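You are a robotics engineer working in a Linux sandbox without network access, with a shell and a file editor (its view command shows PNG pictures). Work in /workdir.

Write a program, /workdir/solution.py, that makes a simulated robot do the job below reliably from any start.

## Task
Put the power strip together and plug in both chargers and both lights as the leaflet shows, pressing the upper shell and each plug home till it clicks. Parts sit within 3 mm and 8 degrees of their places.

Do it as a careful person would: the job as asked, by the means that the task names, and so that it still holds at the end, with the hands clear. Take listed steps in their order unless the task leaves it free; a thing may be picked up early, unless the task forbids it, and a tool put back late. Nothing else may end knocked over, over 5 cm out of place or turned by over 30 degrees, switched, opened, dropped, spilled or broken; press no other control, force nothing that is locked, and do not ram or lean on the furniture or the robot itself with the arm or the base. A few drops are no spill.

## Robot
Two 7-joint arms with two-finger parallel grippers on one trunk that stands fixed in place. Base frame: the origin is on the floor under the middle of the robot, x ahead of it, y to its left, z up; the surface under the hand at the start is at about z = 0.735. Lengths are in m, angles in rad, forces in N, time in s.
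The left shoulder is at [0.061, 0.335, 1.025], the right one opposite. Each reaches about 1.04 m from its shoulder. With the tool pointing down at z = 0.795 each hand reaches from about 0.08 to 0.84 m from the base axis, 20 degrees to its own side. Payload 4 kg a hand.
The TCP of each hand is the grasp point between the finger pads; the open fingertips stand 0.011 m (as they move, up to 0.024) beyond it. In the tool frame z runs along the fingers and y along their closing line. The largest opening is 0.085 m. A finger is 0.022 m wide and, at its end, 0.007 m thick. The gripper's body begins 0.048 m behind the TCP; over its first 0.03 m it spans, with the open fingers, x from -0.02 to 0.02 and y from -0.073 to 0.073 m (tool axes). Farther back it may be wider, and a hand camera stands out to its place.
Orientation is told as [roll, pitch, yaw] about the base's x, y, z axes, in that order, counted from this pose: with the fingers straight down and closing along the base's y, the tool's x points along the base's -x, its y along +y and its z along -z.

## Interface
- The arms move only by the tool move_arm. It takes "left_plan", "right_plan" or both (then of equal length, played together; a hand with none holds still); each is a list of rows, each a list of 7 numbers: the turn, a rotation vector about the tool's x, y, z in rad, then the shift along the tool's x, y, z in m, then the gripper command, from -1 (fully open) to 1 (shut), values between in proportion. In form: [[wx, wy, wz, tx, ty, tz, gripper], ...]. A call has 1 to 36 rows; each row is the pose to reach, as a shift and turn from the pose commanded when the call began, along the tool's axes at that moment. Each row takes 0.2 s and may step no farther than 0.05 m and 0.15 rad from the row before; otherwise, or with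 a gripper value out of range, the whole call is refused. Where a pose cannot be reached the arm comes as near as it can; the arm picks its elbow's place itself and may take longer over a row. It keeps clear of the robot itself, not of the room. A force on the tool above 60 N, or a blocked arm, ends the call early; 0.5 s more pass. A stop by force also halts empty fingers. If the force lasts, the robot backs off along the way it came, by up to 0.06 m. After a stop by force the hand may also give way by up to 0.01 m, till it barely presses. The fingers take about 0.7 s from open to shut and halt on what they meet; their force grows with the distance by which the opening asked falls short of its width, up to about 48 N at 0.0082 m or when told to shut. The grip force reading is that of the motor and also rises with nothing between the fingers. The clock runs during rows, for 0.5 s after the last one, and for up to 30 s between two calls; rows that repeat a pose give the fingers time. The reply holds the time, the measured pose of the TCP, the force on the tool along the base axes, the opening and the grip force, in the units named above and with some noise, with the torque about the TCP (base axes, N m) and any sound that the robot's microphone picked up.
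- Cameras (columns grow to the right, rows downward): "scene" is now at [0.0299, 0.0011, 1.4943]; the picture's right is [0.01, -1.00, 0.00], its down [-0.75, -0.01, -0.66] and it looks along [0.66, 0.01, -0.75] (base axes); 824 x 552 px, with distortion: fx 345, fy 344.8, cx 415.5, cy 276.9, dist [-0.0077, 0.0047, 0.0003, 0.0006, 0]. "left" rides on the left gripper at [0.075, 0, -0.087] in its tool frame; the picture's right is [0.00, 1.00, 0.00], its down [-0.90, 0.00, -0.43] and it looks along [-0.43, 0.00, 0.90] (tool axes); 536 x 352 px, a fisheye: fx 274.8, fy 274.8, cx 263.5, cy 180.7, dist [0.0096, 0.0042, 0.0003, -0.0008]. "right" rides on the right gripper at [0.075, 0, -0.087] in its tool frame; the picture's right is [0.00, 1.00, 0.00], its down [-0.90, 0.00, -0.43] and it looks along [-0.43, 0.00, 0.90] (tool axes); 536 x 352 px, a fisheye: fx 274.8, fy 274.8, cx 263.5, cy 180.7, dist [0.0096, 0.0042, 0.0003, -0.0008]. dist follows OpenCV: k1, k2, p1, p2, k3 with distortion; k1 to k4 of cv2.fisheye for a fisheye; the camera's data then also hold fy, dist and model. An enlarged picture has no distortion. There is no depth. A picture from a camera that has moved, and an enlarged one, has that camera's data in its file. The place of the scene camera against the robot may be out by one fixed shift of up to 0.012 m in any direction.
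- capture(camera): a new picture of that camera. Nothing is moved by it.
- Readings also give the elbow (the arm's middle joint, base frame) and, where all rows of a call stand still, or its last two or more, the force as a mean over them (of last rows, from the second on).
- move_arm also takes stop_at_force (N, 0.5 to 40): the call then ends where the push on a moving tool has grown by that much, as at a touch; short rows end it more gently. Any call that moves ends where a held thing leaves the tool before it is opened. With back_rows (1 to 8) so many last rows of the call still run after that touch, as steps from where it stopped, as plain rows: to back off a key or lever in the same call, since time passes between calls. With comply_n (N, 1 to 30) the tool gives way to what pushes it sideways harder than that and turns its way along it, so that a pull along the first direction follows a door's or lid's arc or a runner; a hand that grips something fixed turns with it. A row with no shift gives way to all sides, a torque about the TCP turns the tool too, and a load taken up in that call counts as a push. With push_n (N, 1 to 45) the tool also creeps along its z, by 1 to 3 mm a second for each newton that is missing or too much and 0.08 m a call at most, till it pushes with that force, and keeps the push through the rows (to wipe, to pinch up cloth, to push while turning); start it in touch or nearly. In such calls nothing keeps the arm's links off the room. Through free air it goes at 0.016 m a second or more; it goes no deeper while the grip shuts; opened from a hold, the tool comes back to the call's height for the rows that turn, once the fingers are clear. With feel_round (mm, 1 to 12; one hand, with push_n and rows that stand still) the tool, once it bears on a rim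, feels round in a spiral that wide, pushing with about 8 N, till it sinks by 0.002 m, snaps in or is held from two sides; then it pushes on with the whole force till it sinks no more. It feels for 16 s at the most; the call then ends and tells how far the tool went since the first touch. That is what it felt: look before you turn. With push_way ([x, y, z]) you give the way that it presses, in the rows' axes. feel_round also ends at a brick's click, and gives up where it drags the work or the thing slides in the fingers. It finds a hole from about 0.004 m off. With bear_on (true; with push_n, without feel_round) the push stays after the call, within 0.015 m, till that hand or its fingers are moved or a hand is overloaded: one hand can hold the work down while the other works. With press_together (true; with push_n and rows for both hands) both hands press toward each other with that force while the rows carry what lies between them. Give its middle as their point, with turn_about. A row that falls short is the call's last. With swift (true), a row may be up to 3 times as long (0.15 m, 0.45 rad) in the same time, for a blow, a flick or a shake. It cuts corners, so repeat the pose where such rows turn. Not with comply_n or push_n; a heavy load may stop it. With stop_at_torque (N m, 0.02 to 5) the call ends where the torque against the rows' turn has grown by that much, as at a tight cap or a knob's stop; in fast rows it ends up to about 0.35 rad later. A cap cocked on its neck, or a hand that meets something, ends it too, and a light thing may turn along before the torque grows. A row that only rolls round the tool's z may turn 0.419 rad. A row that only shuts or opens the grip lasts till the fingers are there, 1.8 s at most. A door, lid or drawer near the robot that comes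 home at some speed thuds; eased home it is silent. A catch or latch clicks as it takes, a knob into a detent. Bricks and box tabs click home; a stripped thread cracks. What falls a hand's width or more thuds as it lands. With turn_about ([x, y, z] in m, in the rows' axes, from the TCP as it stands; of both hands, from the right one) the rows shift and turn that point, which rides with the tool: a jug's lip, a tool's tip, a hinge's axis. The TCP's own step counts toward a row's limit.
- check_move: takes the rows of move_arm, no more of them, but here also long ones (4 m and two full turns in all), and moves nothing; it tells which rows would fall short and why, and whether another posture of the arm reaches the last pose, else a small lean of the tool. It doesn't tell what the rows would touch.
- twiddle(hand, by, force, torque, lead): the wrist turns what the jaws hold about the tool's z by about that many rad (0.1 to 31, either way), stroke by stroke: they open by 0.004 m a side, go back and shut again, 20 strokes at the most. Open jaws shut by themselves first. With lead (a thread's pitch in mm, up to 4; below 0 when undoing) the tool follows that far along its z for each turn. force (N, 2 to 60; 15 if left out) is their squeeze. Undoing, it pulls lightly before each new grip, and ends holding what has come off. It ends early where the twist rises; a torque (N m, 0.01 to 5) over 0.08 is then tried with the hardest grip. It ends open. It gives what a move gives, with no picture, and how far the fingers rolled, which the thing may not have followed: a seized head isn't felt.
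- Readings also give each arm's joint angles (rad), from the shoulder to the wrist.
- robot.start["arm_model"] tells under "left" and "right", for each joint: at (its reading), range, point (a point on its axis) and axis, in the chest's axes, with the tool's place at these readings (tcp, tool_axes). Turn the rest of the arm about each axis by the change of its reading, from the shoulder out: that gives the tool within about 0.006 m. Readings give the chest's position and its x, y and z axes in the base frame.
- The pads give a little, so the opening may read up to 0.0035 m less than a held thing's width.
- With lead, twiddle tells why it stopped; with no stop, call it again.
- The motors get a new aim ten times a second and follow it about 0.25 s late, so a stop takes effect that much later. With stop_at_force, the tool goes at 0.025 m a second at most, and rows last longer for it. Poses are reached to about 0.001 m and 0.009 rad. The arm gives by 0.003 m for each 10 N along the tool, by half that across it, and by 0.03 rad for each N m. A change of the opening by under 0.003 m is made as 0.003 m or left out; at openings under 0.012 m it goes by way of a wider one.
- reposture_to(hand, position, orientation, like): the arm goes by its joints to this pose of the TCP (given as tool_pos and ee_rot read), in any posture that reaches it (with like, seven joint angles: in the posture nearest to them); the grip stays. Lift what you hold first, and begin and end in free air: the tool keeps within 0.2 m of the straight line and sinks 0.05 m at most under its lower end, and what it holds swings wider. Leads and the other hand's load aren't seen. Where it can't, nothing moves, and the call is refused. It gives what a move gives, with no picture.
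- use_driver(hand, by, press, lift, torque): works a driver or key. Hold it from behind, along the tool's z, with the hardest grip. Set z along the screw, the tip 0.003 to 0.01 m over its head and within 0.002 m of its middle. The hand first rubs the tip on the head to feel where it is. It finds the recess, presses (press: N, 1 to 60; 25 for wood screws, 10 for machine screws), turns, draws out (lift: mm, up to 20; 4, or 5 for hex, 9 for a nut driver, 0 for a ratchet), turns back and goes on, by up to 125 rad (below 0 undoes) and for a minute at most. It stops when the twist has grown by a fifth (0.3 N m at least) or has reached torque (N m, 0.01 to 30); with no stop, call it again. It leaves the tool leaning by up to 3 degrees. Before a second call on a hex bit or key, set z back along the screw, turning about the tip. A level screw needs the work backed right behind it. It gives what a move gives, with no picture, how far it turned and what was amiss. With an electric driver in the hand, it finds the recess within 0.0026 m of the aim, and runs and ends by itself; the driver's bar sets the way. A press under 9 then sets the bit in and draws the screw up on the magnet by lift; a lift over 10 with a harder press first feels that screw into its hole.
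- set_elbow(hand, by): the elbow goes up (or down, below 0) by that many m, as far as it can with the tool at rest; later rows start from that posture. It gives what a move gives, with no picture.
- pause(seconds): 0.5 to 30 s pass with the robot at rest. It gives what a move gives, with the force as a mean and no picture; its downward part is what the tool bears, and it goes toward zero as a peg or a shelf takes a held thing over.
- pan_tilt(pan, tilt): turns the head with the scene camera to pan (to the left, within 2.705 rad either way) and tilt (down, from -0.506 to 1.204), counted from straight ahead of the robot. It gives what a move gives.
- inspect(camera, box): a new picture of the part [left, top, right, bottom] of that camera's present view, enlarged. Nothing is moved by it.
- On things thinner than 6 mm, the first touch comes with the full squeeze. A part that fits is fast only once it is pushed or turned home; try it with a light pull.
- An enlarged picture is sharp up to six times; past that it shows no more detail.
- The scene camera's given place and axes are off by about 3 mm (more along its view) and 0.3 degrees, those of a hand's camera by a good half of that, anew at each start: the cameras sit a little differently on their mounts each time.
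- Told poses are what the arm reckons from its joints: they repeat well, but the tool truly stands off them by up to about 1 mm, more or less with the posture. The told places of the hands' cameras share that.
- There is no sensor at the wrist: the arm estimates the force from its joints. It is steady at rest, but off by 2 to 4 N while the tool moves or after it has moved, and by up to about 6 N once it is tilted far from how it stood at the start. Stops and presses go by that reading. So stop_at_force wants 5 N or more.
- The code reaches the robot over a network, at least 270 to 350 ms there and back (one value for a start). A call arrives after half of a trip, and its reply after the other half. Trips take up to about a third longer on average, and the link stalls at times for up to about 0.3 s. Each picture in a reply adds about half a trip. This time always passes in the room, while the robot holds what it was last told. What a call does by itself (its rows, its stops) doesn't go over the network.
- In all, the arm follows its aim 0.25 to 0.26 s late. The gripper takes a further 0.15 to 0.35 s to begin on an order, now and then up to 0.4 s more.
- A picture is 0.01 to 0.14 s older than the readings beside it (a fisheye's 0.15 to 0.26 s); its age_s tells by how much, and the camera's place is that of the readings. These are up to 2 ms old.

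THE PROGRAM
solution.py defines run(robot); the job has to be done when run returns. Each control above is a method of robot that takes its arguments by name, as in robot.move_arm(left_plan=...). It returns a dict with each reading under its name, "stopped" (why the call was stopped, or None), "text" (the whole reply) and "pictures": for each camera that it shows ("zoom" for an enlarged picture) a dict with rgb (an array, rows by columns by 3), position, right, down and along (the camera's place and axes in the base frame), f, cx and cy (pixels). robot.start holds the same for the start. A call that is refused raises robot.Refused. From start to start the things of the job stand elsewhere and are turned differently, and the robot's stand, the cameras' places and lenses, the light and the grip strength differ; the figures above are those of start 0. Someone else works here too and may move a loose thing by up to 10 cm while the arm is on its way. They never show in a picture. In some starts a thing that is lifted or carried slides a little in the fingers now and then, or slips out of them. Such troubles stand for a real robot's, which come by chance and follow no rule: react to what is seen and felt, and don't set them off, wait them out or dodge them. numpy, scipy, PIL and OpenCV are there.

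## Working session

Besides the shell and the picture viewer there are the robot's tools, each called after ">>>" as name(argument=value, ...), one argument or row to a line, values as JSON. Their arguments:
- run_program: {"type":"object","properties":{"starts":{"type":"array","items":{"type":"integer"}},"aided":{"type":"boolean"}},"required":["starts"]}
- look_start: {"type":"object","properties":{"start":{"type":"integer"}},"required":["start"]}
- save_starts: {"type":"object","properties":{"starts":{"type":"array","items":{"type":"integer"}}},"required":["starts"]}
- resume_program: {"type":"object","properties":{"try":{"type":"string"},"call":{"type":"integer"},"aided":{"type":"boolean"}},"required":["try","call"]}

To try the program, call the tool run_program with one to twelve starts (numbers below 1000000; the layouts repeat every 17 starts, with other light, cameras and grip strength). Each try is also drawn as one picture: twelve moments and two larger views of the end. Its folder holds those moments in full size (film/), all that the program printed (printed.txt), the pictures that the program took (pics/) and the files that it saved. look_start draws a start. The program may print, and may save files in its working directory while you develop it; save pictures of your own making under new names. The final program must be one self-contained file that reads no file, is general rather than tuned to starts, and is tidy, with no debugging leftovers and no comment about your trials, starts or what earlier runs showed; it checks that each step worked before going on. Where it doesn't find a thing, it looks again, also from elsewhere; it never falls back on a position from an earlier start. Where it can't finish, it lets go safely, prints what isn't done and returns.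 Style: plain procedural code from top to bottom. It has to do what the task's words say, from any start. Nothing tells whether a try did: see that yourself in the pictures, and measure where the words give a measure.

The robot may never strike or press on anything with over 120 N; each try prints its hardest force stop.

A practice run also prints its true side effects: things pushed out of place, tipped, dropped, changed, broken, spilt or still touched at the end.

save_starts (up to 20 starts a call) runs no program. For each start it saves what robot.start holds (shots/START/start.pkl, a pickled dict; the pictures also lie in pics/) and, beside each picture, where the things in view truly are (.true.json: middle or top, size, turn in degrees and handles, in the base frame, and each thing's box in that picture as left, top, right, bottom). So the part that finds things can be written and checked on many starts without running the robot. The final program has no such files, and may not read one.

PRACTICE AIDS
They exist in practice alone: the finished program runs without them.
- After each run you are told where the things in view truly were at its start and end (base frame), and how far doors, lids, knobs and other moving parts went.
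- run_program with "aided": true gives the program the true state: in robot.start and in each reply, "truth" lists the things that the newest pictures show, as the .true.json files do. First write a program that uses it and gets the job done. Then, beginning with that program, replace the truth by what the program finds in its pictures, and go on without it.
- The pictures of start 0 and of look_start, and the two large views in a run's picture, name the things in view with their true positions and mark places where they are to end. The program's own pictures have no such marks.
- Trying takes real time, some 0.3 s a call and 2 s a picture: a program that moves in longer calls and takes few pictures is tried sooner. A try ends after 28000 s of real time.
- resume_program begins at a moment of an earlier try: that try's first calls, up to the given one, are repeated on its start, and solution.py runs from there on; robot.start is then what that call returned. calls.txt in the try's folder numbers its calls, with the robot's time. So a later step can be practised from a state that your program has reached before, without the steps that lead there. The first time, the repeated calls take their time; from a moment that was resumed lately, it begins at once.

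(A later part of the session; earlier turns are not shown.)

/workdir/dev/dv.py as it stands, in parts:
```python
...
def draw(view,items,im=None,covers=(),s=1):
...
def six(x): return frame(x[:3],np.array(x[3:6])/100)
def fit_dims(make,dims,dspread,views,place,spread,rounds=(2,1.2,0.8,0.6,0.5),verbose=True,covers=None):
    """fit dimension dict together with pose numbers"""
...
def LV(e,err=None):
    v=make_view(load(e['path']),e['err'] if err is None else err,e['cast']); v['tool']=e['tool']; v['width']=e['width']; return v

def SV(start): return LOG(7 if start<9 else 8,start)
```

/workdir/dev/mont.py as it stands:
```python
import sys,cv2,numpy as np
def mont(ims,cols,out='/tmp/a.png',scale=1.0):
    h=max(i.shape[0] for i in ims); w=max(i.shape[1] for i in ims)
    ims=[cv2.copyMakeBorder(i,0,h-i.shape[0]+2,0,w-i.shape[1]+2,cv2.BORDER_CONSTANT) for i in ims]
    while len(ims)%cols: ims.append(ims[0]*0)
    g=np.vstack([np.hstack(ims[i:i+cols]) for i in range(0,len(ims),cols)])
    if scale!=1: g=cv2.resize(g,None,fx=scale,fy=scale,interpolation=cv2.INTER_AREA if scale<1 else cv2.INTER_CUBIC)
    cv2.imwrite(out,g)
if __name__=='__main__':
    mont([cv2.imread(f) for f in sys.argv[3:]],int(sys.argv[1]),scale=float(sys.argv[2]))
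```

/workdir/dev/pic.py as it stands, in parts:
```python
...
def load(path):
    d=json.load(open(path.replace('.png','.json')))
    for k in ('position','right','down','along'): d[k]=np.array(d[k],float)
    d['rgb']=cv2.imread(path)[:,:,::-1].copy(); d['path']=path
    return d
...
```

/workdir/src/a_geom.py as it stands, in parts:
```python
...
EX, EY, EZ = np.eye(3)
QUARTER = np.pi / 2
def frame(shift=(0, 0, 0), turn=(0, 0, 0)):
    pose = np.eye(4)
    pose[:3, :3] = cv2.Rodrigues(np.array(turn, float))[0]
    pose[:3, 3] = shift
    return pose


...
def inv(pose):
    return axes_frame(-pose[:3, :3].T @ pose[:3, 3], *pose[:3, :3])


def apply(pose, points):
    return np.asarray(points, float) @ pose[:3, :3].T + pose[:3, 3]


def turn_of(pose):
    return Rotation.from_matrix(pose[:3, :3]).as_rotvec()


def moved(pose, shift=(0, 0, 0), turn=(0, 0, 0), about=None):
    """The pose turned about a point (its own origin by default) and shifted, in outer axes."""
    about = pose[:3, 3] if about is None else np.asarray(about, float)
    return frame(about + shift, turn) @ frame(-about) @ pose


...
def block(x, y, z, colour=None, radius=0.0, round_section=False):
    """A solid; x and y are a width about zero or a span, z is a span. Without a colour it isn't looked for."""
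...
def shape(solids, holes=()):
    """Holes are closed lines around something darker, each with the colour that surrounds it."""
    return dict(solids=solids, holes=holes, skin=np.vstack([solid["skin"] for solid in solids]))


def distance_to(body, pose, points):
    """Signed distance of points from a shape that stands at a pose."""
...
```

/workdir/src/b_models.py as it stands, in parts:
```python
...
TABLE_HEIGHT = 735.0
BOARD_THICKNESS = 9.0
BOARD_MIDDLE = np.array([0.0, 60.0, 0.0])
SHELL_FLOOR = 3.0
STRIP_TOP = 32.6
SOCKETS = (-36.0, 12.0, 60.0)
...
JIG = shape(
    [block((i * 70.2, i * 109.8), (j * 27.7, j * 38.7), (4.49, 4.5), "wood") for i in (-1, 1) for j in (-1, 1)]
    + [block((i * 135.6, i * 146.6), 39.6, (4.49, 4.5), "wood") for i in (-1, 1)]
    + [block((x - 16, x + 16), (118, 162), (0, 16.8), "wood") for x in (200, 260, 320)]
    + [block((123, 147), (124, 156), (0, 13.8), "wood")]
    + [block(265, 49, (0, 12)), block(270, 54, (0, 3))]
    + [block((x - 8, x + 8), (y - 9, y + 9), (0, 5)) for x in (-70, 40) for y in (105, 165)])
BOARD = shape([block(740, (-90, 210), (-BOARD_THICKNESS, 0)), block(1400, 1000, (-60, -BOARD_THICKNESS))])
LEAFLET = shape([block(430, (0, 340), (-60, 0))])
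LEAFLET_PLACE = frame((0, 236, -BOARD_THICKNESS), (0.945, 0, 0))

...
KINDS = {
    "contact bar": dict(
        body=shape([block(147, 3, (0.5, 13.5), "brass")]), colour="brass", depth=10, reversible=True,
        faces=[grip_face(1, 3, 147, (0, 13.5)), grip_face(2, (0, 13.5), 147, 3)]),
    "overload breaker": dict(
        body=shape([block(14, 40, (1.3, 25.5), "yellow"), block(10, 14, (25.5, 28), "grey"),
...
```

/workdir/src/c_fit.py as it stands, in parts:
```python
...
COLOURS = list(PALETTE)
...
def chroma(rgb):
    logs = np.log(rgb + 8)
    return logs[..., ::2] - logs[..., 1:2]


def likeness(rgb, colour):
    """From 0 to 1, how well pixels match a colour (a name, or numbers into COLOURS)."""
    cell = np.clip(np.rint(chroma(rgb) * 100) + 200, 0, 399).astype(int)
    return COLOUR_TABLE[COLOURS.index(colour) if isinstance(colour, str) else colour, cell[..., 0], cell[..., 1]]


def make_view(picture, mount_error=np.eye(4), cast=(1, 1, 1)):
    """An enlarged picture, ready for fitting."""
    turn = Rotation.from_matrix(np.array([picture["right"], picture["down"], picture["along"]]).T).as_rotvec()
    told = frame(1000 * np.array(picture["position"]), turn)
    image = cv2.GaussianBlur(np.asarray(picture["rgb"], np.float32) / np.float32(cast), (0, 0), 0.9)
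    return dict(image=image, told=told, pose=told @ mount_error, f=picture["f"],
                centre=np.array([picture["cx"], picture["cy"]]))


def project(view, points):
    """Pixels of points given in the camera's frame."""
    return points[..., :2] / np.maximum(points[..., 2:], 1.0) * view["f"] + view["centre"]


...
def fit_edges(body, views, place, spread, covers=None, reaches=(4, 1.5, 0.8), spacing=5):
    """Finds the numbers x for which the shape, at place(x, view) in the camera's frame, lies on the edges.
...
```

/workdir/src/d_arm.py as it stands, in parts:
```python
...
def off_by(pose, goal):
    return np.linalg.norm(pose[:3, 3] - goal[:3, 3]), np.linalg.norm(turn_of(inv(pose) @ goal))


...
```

View /tmp/a.png

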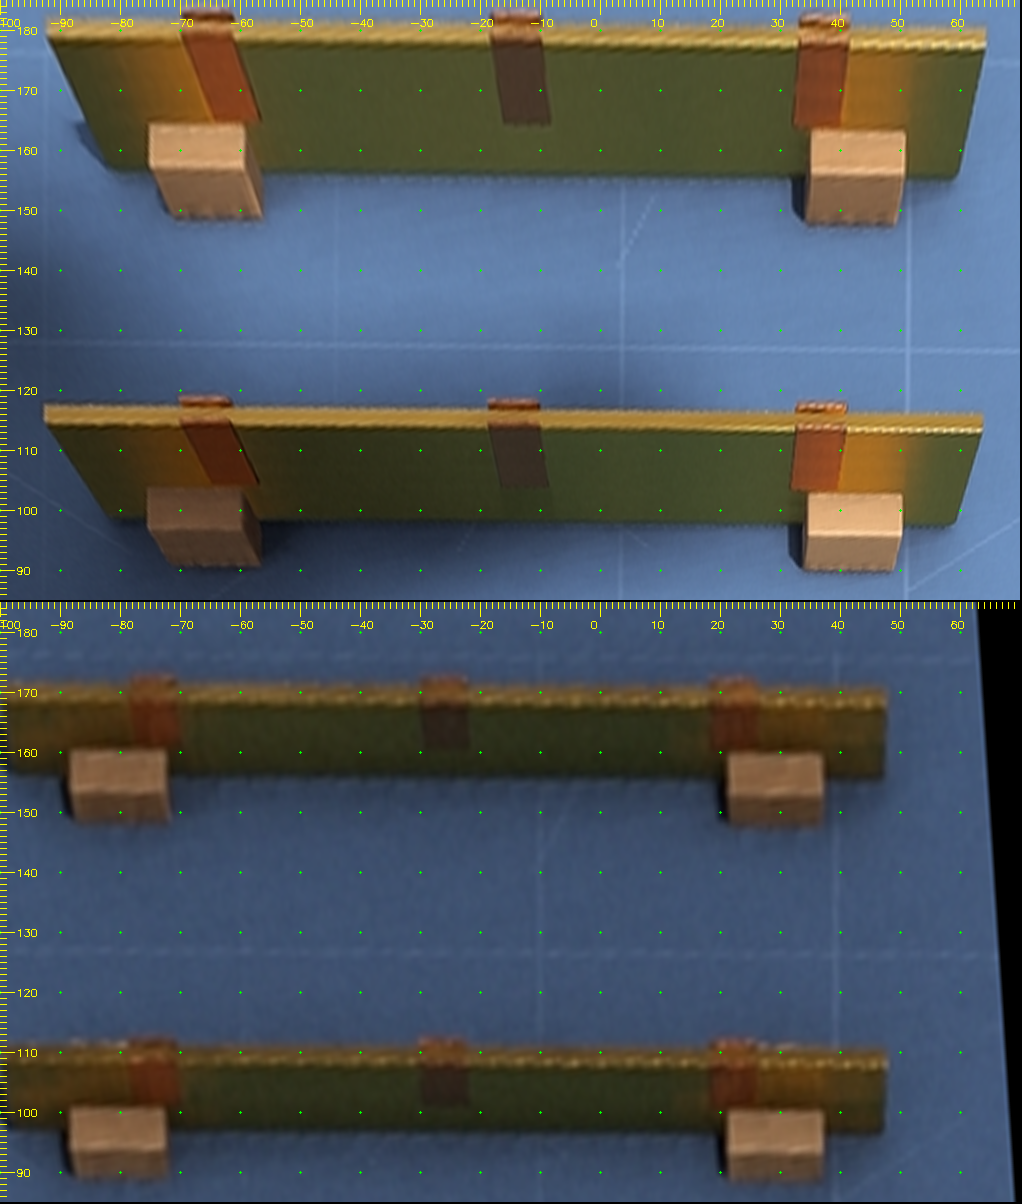

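```bash
cd /workdir && python3 - <<'E'
s=open('src/b_models.py').read()
s=s.replace('''    + [block(265, 49, (0, 12)), block(270, 54, (0, 3))]
    + [block((x - 8, x + 8), (y - 9, y + 9), (0, 5)) for x in (-70, 40) for y in (105, 165)])''',
'''    + [block((x - 7.5, x + 7.5), (y + j * 2, y + j * 7), (0, 5)) for x in (-70, 40) for y in (105, 165) for j in (-1, 1)]
    + [block(265, 49, (0, 12)), block(270, 54, (0, 3))])''')
s=s.replace('''LEAFLET = shape([block(430, (0, 340), (-60, 0))])''','''LEAFLET = shape([block(420, (0, 326), (-2, 0), "grey"), block(420, (40, 326), (-60, -2))])''')
open('src/b_models.py','w').write(s)
E
cat > src/e_find.py <<'E'


# ---------------------------------------------------------------------------
# Finding things. A thing is a dict with its kind, its pose (None while unknown) and its goal.
# ---------------------------------------------------------------------------

SAME_SPOT = np.zeros(3)
RESTS = [frame(turn=turn) for turn in ((0, 0, 0), (0, QUARTER, 0), (QUARTER, 0, 0), (np.pi, 0, 0))]


def body_of(thing):
    return KINDS[thing["kind"]]["body"]


def middle_of(body):
    return (body["skin"].min(0) + body["skin"].max(0)) / 2


def centre_of(thing):
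    return apply(thing["pose"], middle_of(body_of(thing)))


def scenery(world, *without):
    """Shapes and poses of all that is known to stand on the table."""
    return [(JIG, world["strip"]), (LEAFLET, world["leaflet"])] + [
        (body_of(thing), thing["pose"]) for thing in world["things"]
        if thing["pose"] is not None and not any(thing is other for other in without)]


def nudged(pose, x, about):
    """A pose after a small shift and a turn in hundredths of a radian."""
    return moved(pose, x[:3], np.array(x[3:6]) / 100, about)


def covers_in(view, others):
    back = inv(view["pose"])
    return [(body, back @ pose, 0.5) for body, pose in others + view["hand"]]


def near_things(others, body, pose, reach=60):
    skin = apply(pose, body["skin"][::max(1, len(body["skin"]) // 60)])
    return [(other, place) for other, place in others if distance_to(other, place, skin).min() < reach]


def fit_pose(body, pose, views, spread, others=(), reaches=(4, 1.5, 0.8), axes=np.eye(4)):
    """Lays a shape on its edges. spread holds the shifts and turns (0.01 rad) allowed, along the given axes."""
    others = near_things(others, body, pose)
    local, middle = inv(axes) @ pose, apply(inv(axes) @ pose, middle_of(body))
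    x, _, score = fit_edges(body, views, lambda x, view: inv(view["pose"]) @ axes @ nudged(local, x, middle),
                            spread, lambda view: covers_in(view, others), reaches)
    return axes @ nudged(local, x, middle), score


def paint(canvas, body, pose, view, corner=(0, 0), scale=1.0, value=None):
    """Draws a shape's solids from far to near, with their colours' numbers from 1 or with one value."""
    pose = inv(view["pose"]) @ pose
    for solid in sorted(body["solids"], key=lambda solid: -np.linalg.norm(apply(pose, solid["middle"]))):
        seen = apply(pose, solid["skin"])
        if (value is not None or solid["colour"]) and seen[:, 2].max() > 20:
            pixels = np.clip(((project(view, seen) - corner + 0.5) * scale - 0.5) * 8, -3e5, 3e5)
            number = COLOURS.index(solid["colour"]) + 1 if value is None else value
            cv2.fillConvexPoly(canvas, cv2.convexHull(pixels.astype(np.int32)), number, shift=3)
    return canvas


def evidence(view, body, others, scale):
    """For each colour of a shape, a reduced picture of how much each pixel speaks for it (-0.5 to 0.5)."""
    image = cv2.resize(view["image"], None, fx=scale, fy=scale, interpolation=cv2.INTER_AREA)
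    taken = np.zeros(image.shape[:2], np.uint8)
    for value, shapes in ((1, others), (2, view["hand"])):
        for other, pose in shapes:
            paint(taken, other, pose, view, scale=scale, value=value)
    layers = {}
    for colour in {solid["colour"] for solid in body["solids"]} - {None}:
        layer = likeness(image, colour) - 0.5
        layers[COLOURS.index(colour) + 1] = np.select(
            [taken == 1, taken == 2], [np.minimum(layer, -0.1) / 2, 0], layer).astype(np.float32)
    return layers


def colour_match(body, pose, view, others):
    """How well the visible pixels of a shape have its colours, from -1 to 1."""
    scale = 0.35
    image = cv2.resize(view["image"], None, fx=scale, fy=scale, interpolation=cv2.INTER_AREA)
    numbers = paint(np.zeros(image.shape[:2], np.uint8), body, pose, view, scale=scale)
    whole = np.count_nonzero(numbers)
    eye = view["pose"][:3, 3]
    for other, place in view["hand"] + [(other, place) for other, place in others if other is not JIG
                                        and np.linalg.norm(place[:3, 3] - eye) < np.linalg.norm(pose[:3, 3] - eye)]:
        paint(numbers, other, place, view, scale=scale, value=0)
    shown = numbers > 0
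    return (2 * likeness(image[shown], numbers[shown] - 1) - 1).sum() / max(shown.sum(), 0.4 * whole, 20)


def on_level(view, pixels, height):
    """Where the rays through pixels meet a level plane."""
    rays = np.c_[(np.atleast_2d(pixels) - view["centre"]) / view["f"], np.ones(len(np.atleast_2d(pixels)))]
    rays, eye = rays @ view["pose"][:3, :3].T, view["pose"][:3, 3]
    return eye + rays * (height - eye[2]) / np.minimum(rays[:, 2:], -1e-3)


def support_height(world, point):
    """The height of the table, board, jig or finished work under a point."""
    column = np.array([*point[:2], TABLE_HEIGHT]) + np.arange(-1.0, 45, 0.5)[:, None] * EZ
    fixed = [(BOARD, world["strip"]), (JIG, world["strip"])]
    fixed += [(body_of(thing), thing["pose"]) for thing in world["things"] if thing["done"]]
    inside = np.min([distance_to(body, pose, column) for body, pose in fixed], 0) <= 0
    return column[inside, 2].max(initial=TABLE_HEIGHT)


def foot_of(body, turn):
    """The lowest level of a turned shape, not counting pins that point down into holes."""
    return 0.0 if turn[2, 2] > 0.99 else apply(turn, body["skin"])[:, 2].min()


def guesses(world, kind, view, others, near, radius):
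    """Likely resting poses of a kind of part in a picture, from its colours alone; the best first."""
    body, middle = KINDS[kind]["body"], middle_of(KINDS[kind]["body"])
    size = np.linalg.norm(body["skin"] - middle, axis=1).max()
    per_mm = view["f"] / np.linalg.norm(near - view["pose"][:3, 3])
    scale = min(1.0, (0.9 if size < 100 else 0.5) / per_mm)
    layers = evidence(view, body, others, scale)
    mask = (layers[COLOURS.index(KINDS[kind]["colour"]) + 1] > 0).astype(np.uint8)
    rows, columns = np.nonzero(mask)
    spots = on_level(view, (np.c_[columns, rows] + 0.5) / scale - 0.5, near[2])
    mask[rows, columns] = np.linalg.norm(spots - near, axis=1) < radius + size
    _, _, boxes, centres = cv2.connectedComponentsWithStats(cv2.morphologyEx(mask, cv2.MORPH_OPEN, np.ones((3, 3))))
    pad = int(2.6 * size * per_mm * scale)
    layers = {number: np.pad(layer, pad, constant_values=-0.05) for number, layer in layers.items()}
    found = []
    for blob in 1 + np.argsort(-boxes[1:, 4])[:5]:
        if boxes[blob, 4] < max(0.25 * boxes[1:, 4].max(), 30 * (per_mm * scale) ** 2):
            break
        pixel = (centres[blob] + 0.5) / scale - 0.5
        left, top, width, height = boxes[blob, :4] + (pad, pad, 0, 0)
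        for number, rest in enumerate(RESTS):
            if np.ptp(apply(rest, body["skin"])[:, 2]) > 70:
                continue
            rise = apply(rest, middle)[2] - foot_of(body, rest)
            level = world["strip"][2, 3]
            for _ in range(2):
                level = support_height(world, on_level(view, pixel, level + rise)[0])
            span = np.pi if number in (0, 3) else 2 * np.pi
            for yaw in np.arange(0, span, span / np.ceil(span * size / 6)):
                pose = frame(on_level(view, pixel, level + rise)[0], (0, 0, yaw)) @ rest @ frame(-middle)
                pixels = project(view, apply(inv(view["pose"]) @ pose, body["skin"][::3]))
                corner = pixels.min(0) - 2 / scale
                columns, rows = np.minimum(np.ptp(pixels, axis=0) * scale + 5, pad).astype(int)
                stamp = paint(np.zeros((rows, columns), np.uint8), body, pose, view, corner, scale)
                x, y = left - columns * 3 // 4, top - rows * 3 // 4
                window = np.s_[y:top + height + rows * 3 // 4 + 1, x:left + width + columns * 3 // 4 + 1]
                votes = sum(cv2.matchTemplate(layer[window], (stamp == colour).astype(np.float32), cv2.TM_CCORR)
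                            for colour, layer in layers.items())
                _, best, _, place = cv2.minMaxLoc(votes)
                shift = (np.array(place) + (x - pad, y - pad)) / scale - corner
                pose[:3, 3] += np.diff(on_level(view, [pixel, pixel + shift], level + rise), axis=0)[0]
                found.append((best, pose))
    return [pose for best, pose in sorted(found, key=lambda item: -item[0]) if best > 0]


def alike(body, a, b, gap=10.0, twist=0.45):
    """Whether two poses of a shape that is even about its z axis are nearly the same."""
    twists = [off_by(a @ frame(turn=(0, 0, yaw)), b)[1] for yaw in (0, np.pi)]
    return np.linalg.norm(apply(a, middle_of(body)) - apply(b, middle_of(body))) < gap and min(twists) < twist


def judge(body, pose, view, others, spread, reaches=(4, 1.5, 0.8)):
    """The fitted pose, and its merit: about 1 for a true match and under 0.5 for a false one."""
    pose, edges = fit_pose(body, pose, [view], spread, others, reaches)
    return pose, np.sqrt(max(0.0, 2.2 * edges * colour_match(body, pose, view, others)))


def search_view(world, thing, view, near, radius):
    """The best pose of a thing within a radius of a point, and its merit."""
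    body, others = body_of(thing), scenery(world, thing)
    tried, results = [], [(None, 0.0)]
    for guess in guesses(world, thing["kind"], view, others, near, radius):
        if not any(alike(body, guess, pose) for pose in tried):
            tried.append(guess)
            results.append(judge(body, guess, view, others, (4, 4, 4, 10, 10, 10), (5, 2, 1)))
            if len(tried) == 6:
                break
    return max(results, key=lambda result: result[1])


def find_board(view):
    """The strip's frame from a picture of the whole table, its edge score, and the colour of the board."""
    mask = cv2.morphologyEx((likeness(view["image"], "blue") > 0.3).astype(np.uint8), cv2.MORPH_OPEN, np.ones((3, 3)))
    count, labels, boxes, _ = cv2.connectedComponentsWithStats(mask)
    if count < 2:
        return None, 0.0, None
    rows, columns = np.nonzero(labels == 1 + boxes[1:, 4].argmax())
    level = TABLE_HEIGHT + BOARD_THICKNESS
    centre, sides, angle = cv2.minAreaRect(on_level(view, np.c_[columns, rows], level)[:, :2].astype(np.float32))
    yaw = np.radians(angle) + (QUARTER if sides[1] > sides[0] else 0)
    fits = [fit_pose(JIG, frame((*centre, level), (0, 0, yaw + turn)) @ frame(-BOARD_MIDDLE), [view],
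                     (8, 8, 0.1, 0.1, 0.1, 2), reaches=(15, 6, 3, 2)) for turn in (0, np.pi)]
    return *max(fits, key=lambda fit: fit[1]), np.median(view["image"][rows, columns], 0)


def correct_camera(world, views, spread, reaches):
    """Fits the error of a camera's mount, and the strip's place, to pictures of the jig."""
    strip, others = world["strip"], scenery(world)[2:]

    def mount(x):
        return frame(x[:3], x[3:6] / 100)

    def place(x):
        return moved(strip, (x[6], x[7], 0), (0, 0, x[8] / 100))

    x, _, score = fit_edges(JIG, views, lambda x, view: inv(view["pose"] @ mount(x)) @ place(x), spread,
                            lambda view: covers_in(view, others), reaches)
    for view in views:
        view["pose"] = view["pose"] @ mount(x)
    return mount(x), place(x), score
E
python3 - <<'E'
s=open('/workdir/src/c_fit.py').read()
s=s.replace('''    return dict(image=image, told=told, pose=told @ mount_error, f=picture["f"],''','''    return dict(image=image, told=told, pose=told @ mount_error, f=picture["f"], hand=[],''')
open('/workdir/src/c_fit.py','w').write(s)
E
cat > /tmp/t.py <<'E'
exec(open('/workdir/dev/dv.py').read())
import time
for s in range(17):
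    L=SV(s); v=LV(L[0]); t=time.time()
    S,sc,col=find_board(v)
    y0=[t['centre'][1] for t in pickle.load(open(f'/workdir/shots/{s}/start.pkl','rb')).get('truth',json.load(open(f'/workdir/shots/{s}/pics/000_scene.true.json'))['things']) if t['name']=='lower shell'][0]*1000
    lp,ls=fit_pose(LEAFLET,S@LEAFLET_PLACE,[v],(20,20,1,3,1,3),reaches=(30,10,4,2))
    l=inv(S)@lp
    print(s,S[:3,3]-(610,y0,744),np.degrees(turn_of(S)),round(sc,2),chroma(col),col.round(),'leaf',l[:3,3],turn_of(l),round(ls,2),round(time.time()-t,2))
cv2.imwrite('/tmp/a.png',draw(v,[(JIG,S),(LEAFLET,lp)],s=1.6))
E
python3 /tmp/t.py
```

```text
0 [-13.76   2.42  -0.  ] [ -0.     0.   -90.39] 0.39 [-0.25  0.29] [ 66.  87. 120.] leaf [ -3.88 240.72  -8.65] [ 0.94 -0.02 -0.  ] 0.41 0.24
1 [ 8.58  2.07 -0.02] [ -0.    -0.01 -89.61] 0.49 [-0.24  0.29] [ 76.  98. 135.] leaf [  1.6  244.82  -8.83] [0.95 0.02 0.  ] 0.57 0.2
2 [ 3.65  4.24 -0.01] [  0.    -0.01 -89.86] 0.46 [-0.29  0.32] [ 67.  92. 130.] leaf [ -4.55 244.74  -9.21] [ 0.95 -0.01 -0.  ] 0.37 0.22
3 [-4.64  7.37 -0.01] [  0.    -0.01 -89.4 ] 0.39 [-0.25  0.32] [ 67.  89. 125.] leaf [  2.9  246.25  -9.12] [0.95 0.01 0.  ] 0.38 0.21
4 [-1.21  9.19 -0.02] [  0.    -0.02 -89.79] 0.47 [-0.24  0.3 ] [ 72.  93. 129.] leaf [  2.07 246.63  -9.07] [ 0.95  0.01 -0.  ] 0.59 0.2
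5 [ 1.69  9.66 -0.  ] [  0.    -0.   -89.59] 0.45 [-0.19  0.25] [ 78.  96. 126.] leaf [  2.35 242.08  -8.85] [0.94 0.02 0.  ] 0.27 0.22
6 [12.61  1.98 -0.02] [ -0.    -0.02 -89.91] 0.42 [-0.22  0.3 ] [ 73.  92. 127.] leaf [ -0.46 207.92 -10.1 ] [ 0.95 -0.   -0.  ] 0.39 0.21
7 [-2.85 11.38 -0.  ] [  0.     0.   -90.23] 0.44 [-0.23  0.29] [ 65.  84. 115.] leaf [  1.94 243.24  -9.28] [0.95 0.02 0.  ] 0.52 0.2
8 [ 6.4  -4.42 -0.01] [  0.    -0.   -89.81] 0.49 [-0.24  0.31] [ 68.  88. 122.] leaf [  3.23 243.17  -8.9 ] [0.95 0.02 0.  ] 0.39 0.21
9 [ 2.58  5.13 -0.02] [ -0.    -0.02 -90.01] 0.47 [-0.21  0.26] [ 66.  84. 111.] leaf [ -0.91 207.4  -10.04] [ 0.95 -0.01 -0.01] 0.36 0.21
10 [  3.33 -11.54  -0.02] [ -0.    -0.01 -90.03] 0.44 [-0.27  0.29] [ 71.  96. 131.] leaf [  9.45 247.77  -9.03] [ 0.95 -0.01  0.  ] 0.52 0.18
11 [  6.19 -12.64  -0.03] [ -0.    -0.02 -89.62] 0.45 [-0.22  0.27] [ 75.  96. 127.] leaf [  5.02 246.45  -9.36] [0.95 0.02 0.  ] 0.47 0.19
12 [ 4.84 -4.6  -0.01] [  0.    -0.01 -89.38] 0.39 [-0.26  0.3 ] [ 66.  88. 122.] leaf [  7.33 247.91  -9.24] [ 0.95  0.02 -0.  ] 0.5 0.19
13 [-0.94 -5.55  0.  ] [  0.     0.   -90.19] 0.44 [-0.24  0.3 ] [ 69.  90. 124.] leaf [ -4.45 243.19  -9.76] [ 0.95 -0.02 -0.  ] 0.39 0.2
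14 [ -2.09 -12.83  -0.01] [  0.    -0.   -89.95] 0.46 [-0.22  0.29] [ 66.  84. 114.] leaf [ -3.48 243.79  -9.62] [ 0.95 -0.01 -0.  ] 0.39 0.2
15 [ 8.51  2.56 -0.02] [ -0.    -0.01 -90.11] 0.46 [-0.19  0.26] [ 69.  85. 112.] leaf [ -0.87 207.13  -9.98] [ 0.95 -0.01 -0.01] 0.33 0.2
16 [-8.83 -0.75 -0.01] [  0.    -0.   -90.02] 0.47 [-0.22  0.3 ] [ 67.  85. 118.] leaf [ -3.23 244.06  -9.47] [ 0.95 -0.02 -0.  ] 0.4 0.2
```

View /tmp/a.png

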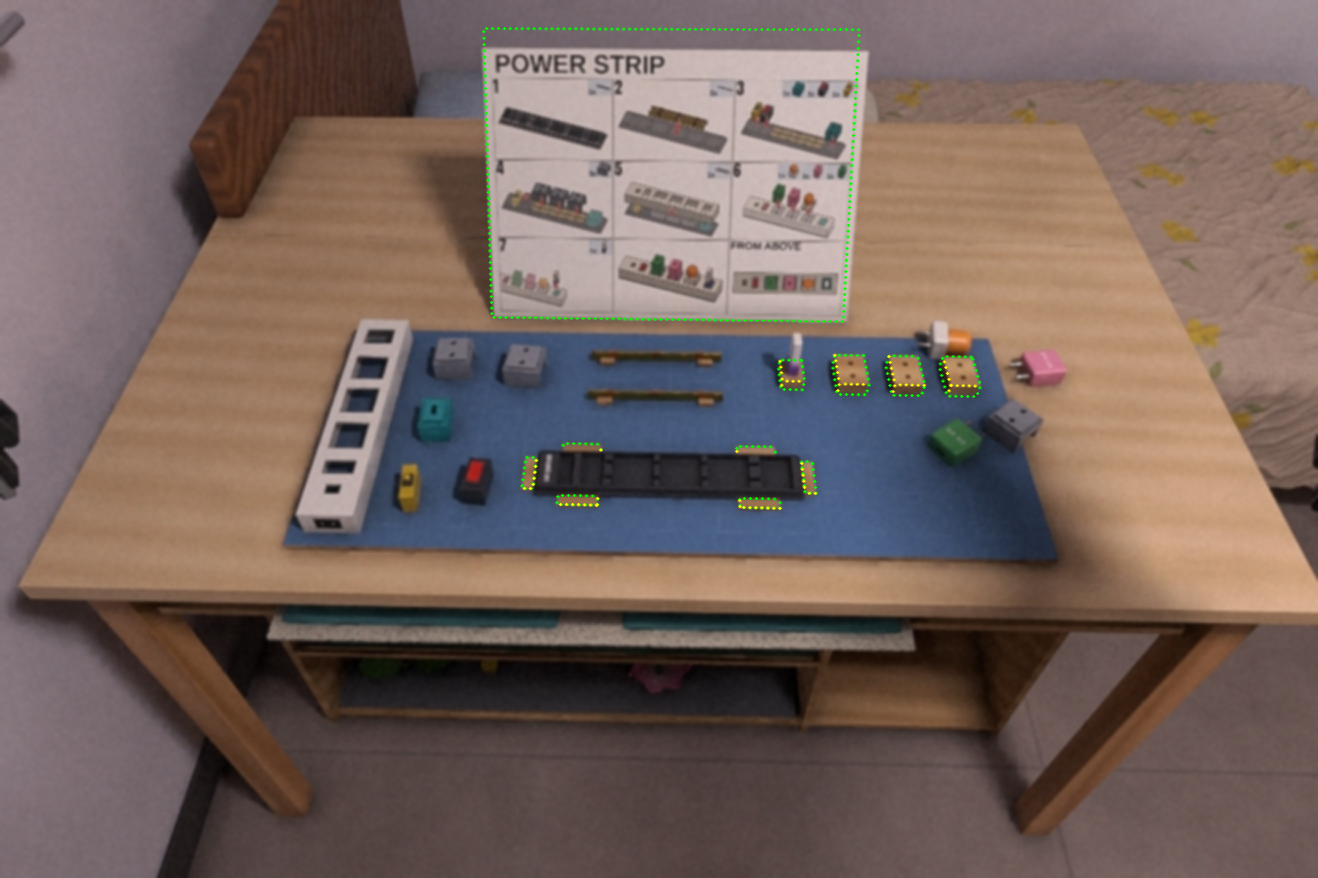

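```bash
cd /workdir && cat > /tmp/t.py <<'E'
exec(open('/workdir/dev/dv.py').read())
for s in (1,4,7,10,12):
    L=SV(s); v=LV(L[0])
    S,sc,col=find_board(v)
    def mk(w,l): return shape([block(w,(0,l),(-2,0),'grey')])
    P=S@frame((0,246,-9),(1.0,0,0))
    b,x,d=fit_dims(mk,dict(w=420,l=297),dict(w=5,l=20),[v],lambda x,v: inv(v['pose'])@P@six(x),(10,10,10,10,.5,1),rounds=(25,15,8,4,3,2))
    l=inv(S)@P@six(x); print(l[:3,3],turn_of(l))
E
python3 /tmp/t.py
```

```text
rms 0.14 x [-0.89  0.2   4.77  4.89 -0.18 -0.07] w=422.87(2.98) l=301.89(2.13)
[ -0.89 242.1   -6.25] [ 1.05 -0.   -0.  ]
rms 0.123 x [-1.18  1.37  5.94  5.13  0.02 -0.26] w=423.91(3.02) l=297.00(20.00)
[ -1.18 241.74  -4.63] [ 1.05  0.   -0.  ]
rms 0.099 x [-1.   -1.54  3.17  4.16  0.5  -0.24] w=421.70(3.00) l=300.92(2.14)
[ -1.   242.5   -8.58] [1.04 0.01 0.  ]
rms 0.397 x [ 9.89  1.41  0.72 -0.19 -5.57  1.5 ] w=420.80(2.98) l=300.57(2.13)
[  9.89 246.15  -7.42] [ 1.   -0.06 -0.01]
rms 0.105 x [ 1.09  2.33  6.66  5.46 -0.47 -0.4 ] w=424.33(3.00) l=303.02(2.15)
[  1.09 241.66  -3.44] [ 1.05 -0.   -0.01]
```

```bash
cd /workdir && python3 - <<'E'
s=open('src/b_models.py').read()
s=s.replace('''LEAFLET = shape([block(420, (0, 326), (-2, 0), "grey"), block(420, (40, 326), (-60, -2))])''','''LEAFLET = shape([block(421, (0, 299), (-3, 0), "grey"), block(421, (10, 299), (-20, -3))])''')
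s=s.replace('frame((0, 236, -BOARD_THICKNESS), (0.945, 0, 0))','frame((0, 241, -8), (np.pi / 3, 0, 0))')
s=s.replace('''

# ---------------------------------------------------------------------------
# The hand''','''
# The leaflet's steps, in order: each part and where its foot sits in the strip's frame.
STEPS = [("contact bar", (12.5, 9.5, SHELL_FLOOR)), ("contact bar", (12.5, -9.5, SHELL_FLOOR)),
         ("overload breaker", (-104, 0, SHELL_FLOOR)), ("rocker module", (-77, 0, SHELL_FLOOR)),
         ("charging module", (108, 0, SHELL_FLOOR)), *[("socket insert", (x, 0, SHELL_FLOOR)) for x in SOCKETS],
         ("upper shell", (0, 0, SHELL_FLOOR)),
         *[(kind, (x, 0, STRIP_TOP)) for kind, x in zip(("green charger", "pink charger", "night light"), SOCKETS)],
         ("stick lamp", (108, 0, STRIP_TOP))]


# ---------------------------------------------------------------------------
# The hand''')
open('src/b_models.py','w').write(s)
E
cat > dev/t_find.py <<'E'
exec(open('/workdir/dev/dv.py').read())
import time
NAMES={'contact bar':'brass contact bar','green charger':'green travel charger','pink charger':'pink travel charger','night light':'orange night light','stick lamp':'purple stick lamp'}
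def TR(s): return json.load(open(f'/workdir/shots/{s}/pics/000_scene.true.json'))['things']
def survey_offline(s,verbose=True):
    L=SV(s); tr=L[0]['truth']
    y0=[t['centre'][1] for t in TR(s) if t['name']=='lower shell'][0]*1000
    vs=[LV(e) for e in L]
    S0,sc,col=find_board(vs[0])
    S=frame((610,y0,744),(0,0,-QUARTER))
    w=dict(strip=S,things=[dict(kind=k,goal=g,pose=None,done=False) for k,g in STEPS],leaflet=S@LEAFLET_PLACE)
    for v in vs[:3]: v['pose']=S@inv(S0)@v['pose']
    m,_,sc=correct_camera(w,vs[1:3],(3,3,5,.3,.3,.3,1e-3,1e-3,1e-3),(5,2,1))
    order=sorted(w['things'],key=lambda t:{'upper shell':1,'contact bar':2,'socket insert':3}.get(t['kind'],0))
    out=[]
    for t in order:
        t0=time.time()
        res=[search_view(w,t,v,apply(S,(0,90,15)),520) for v in vs[1:3]]
        p,m=max(res,key=lambda r:r[1]); t['pose']=p; t['merit']=m
        if p is None: out.append(f"{t['kind']} NONE"); continue
        c=centre_of(t); cand=[x for x in tr if x['name']==NAMES.get(t['kind'],t['kind'])]
        b=min(cand,key=lambda x:np.linalg.norm(1000*np.array(x['centre'])-c))
        e=c-1000*np.array(b['centre']); tilt=np.degrees(np.arccos(p[2,2]))
        bad=np.linalg.norm(e)>5 or abs(tilt-b['tilt'])>8 or m<0.7
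        if bad or verbose: out.append(f"{t['kind']} m {m:.2f}/{min(r[1] for r in res):.2f} e {e.round()} tilt {tilt:.0f}/{b['tilt']} {time.time()-t0:.1f}s")
    print(s,'cam',round(sc,2),' | '.join(out))
    return w,vs
if __name__=='__main__':
    ims=[]
    for s in map(int,sys.argv[2:]):
        w,vs=survey_offline(s,sys.argv[1]=='v')
        ims.append(draw(vs[2],[(body_of(t),t['pose']) for t in w['things'] if t['pose'] is not None])[:,200:])
    mont(ims,3)
E
python3 dev/t_find.py v 5 8
```

```text
5 cam 0.51 overload breaker m 0.46/0.00 e [-3. -2. -0.] tilt 180/0 0.3s | rocker module m 0.80/0.00 e [2. 0. 0.] tilt 1/0 0.2s | charging module m 0.84/0.00 e [-1. -1. -2.] tilt 179/0 0.2s | green charger m 0.81/0.00 e [1. 1. 0.] tilt 90/90 0.2s | pink charger m 0.61/0.00 e [ 8.  6. -3.] tilt 84/90 0.2s | night light m 0.70/0.00 e [ 18.  -6. -16.] tilt 1/0 0.2s | stick lamp NONE | upper shell m 0.73/0.00 e [-1. -1. -0.] tilt 179/0 0.8s | contact bar m 0.56/0.00 e [ 1.  0. -1.] tilt 3/0 0.9s | contact bar m 0.55/0.00 e [ 6.  0. -5.] tilt 92/0 0.5s | socket insert m 0.98/0.87 e [ 1. -0. -0.] tilt 0/0 0.5s | socket insert m 0.87/0.00 e [-0. -1.  1.] tilt 1/0 0.3s | socket insert m 0.85/0.00 e [ 0. -1.  1.] tilt 1/0 0.3s
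8 cam 0.55 overload breaker m 0.55/0.00 e [-3. -2. -0.] tilt 180/0 0.2s | rocker module m 0.63/0.00 e [ 2.  0. -0.] tilt 0/0 0.2s | charging module m 0.99/0.00 e [-1. -1. -2.] tilt 179/0 0.2s | green charger m 0.84/0.00 e [ 0.  1. -0.] tilt 90/90 0.2s | pink charger m 0.76/0.00 e [15. -1. -0.] tilt 87/90 0.2s | night light m 0.72/0.00 e [ 2.  0. -1.] tilt 98/90 0.4s | stick lamp NONE | upper shell m 1.08/0.00 e [ 3.  0. -3.] tilt 180/0 0.8s | contact bar m 0.58/0.51 e [ 0. -0. -0.] tilt 2/0 0.9s | contact bar m 0.59/0.47 e [  6. -27.  -6.] tilt 91/0 0.6s | socket insert m 0.85/0.82 e [-0.  1.  2.] tilt 1/0 0.5s | socket insert m 0.82/0.00 e [-0. -1.  1.] tilt 1/0 0.3s | socket insert m 0.81/0.00 e [-0. -1.  1.] tilt 1/0 0.3s
```

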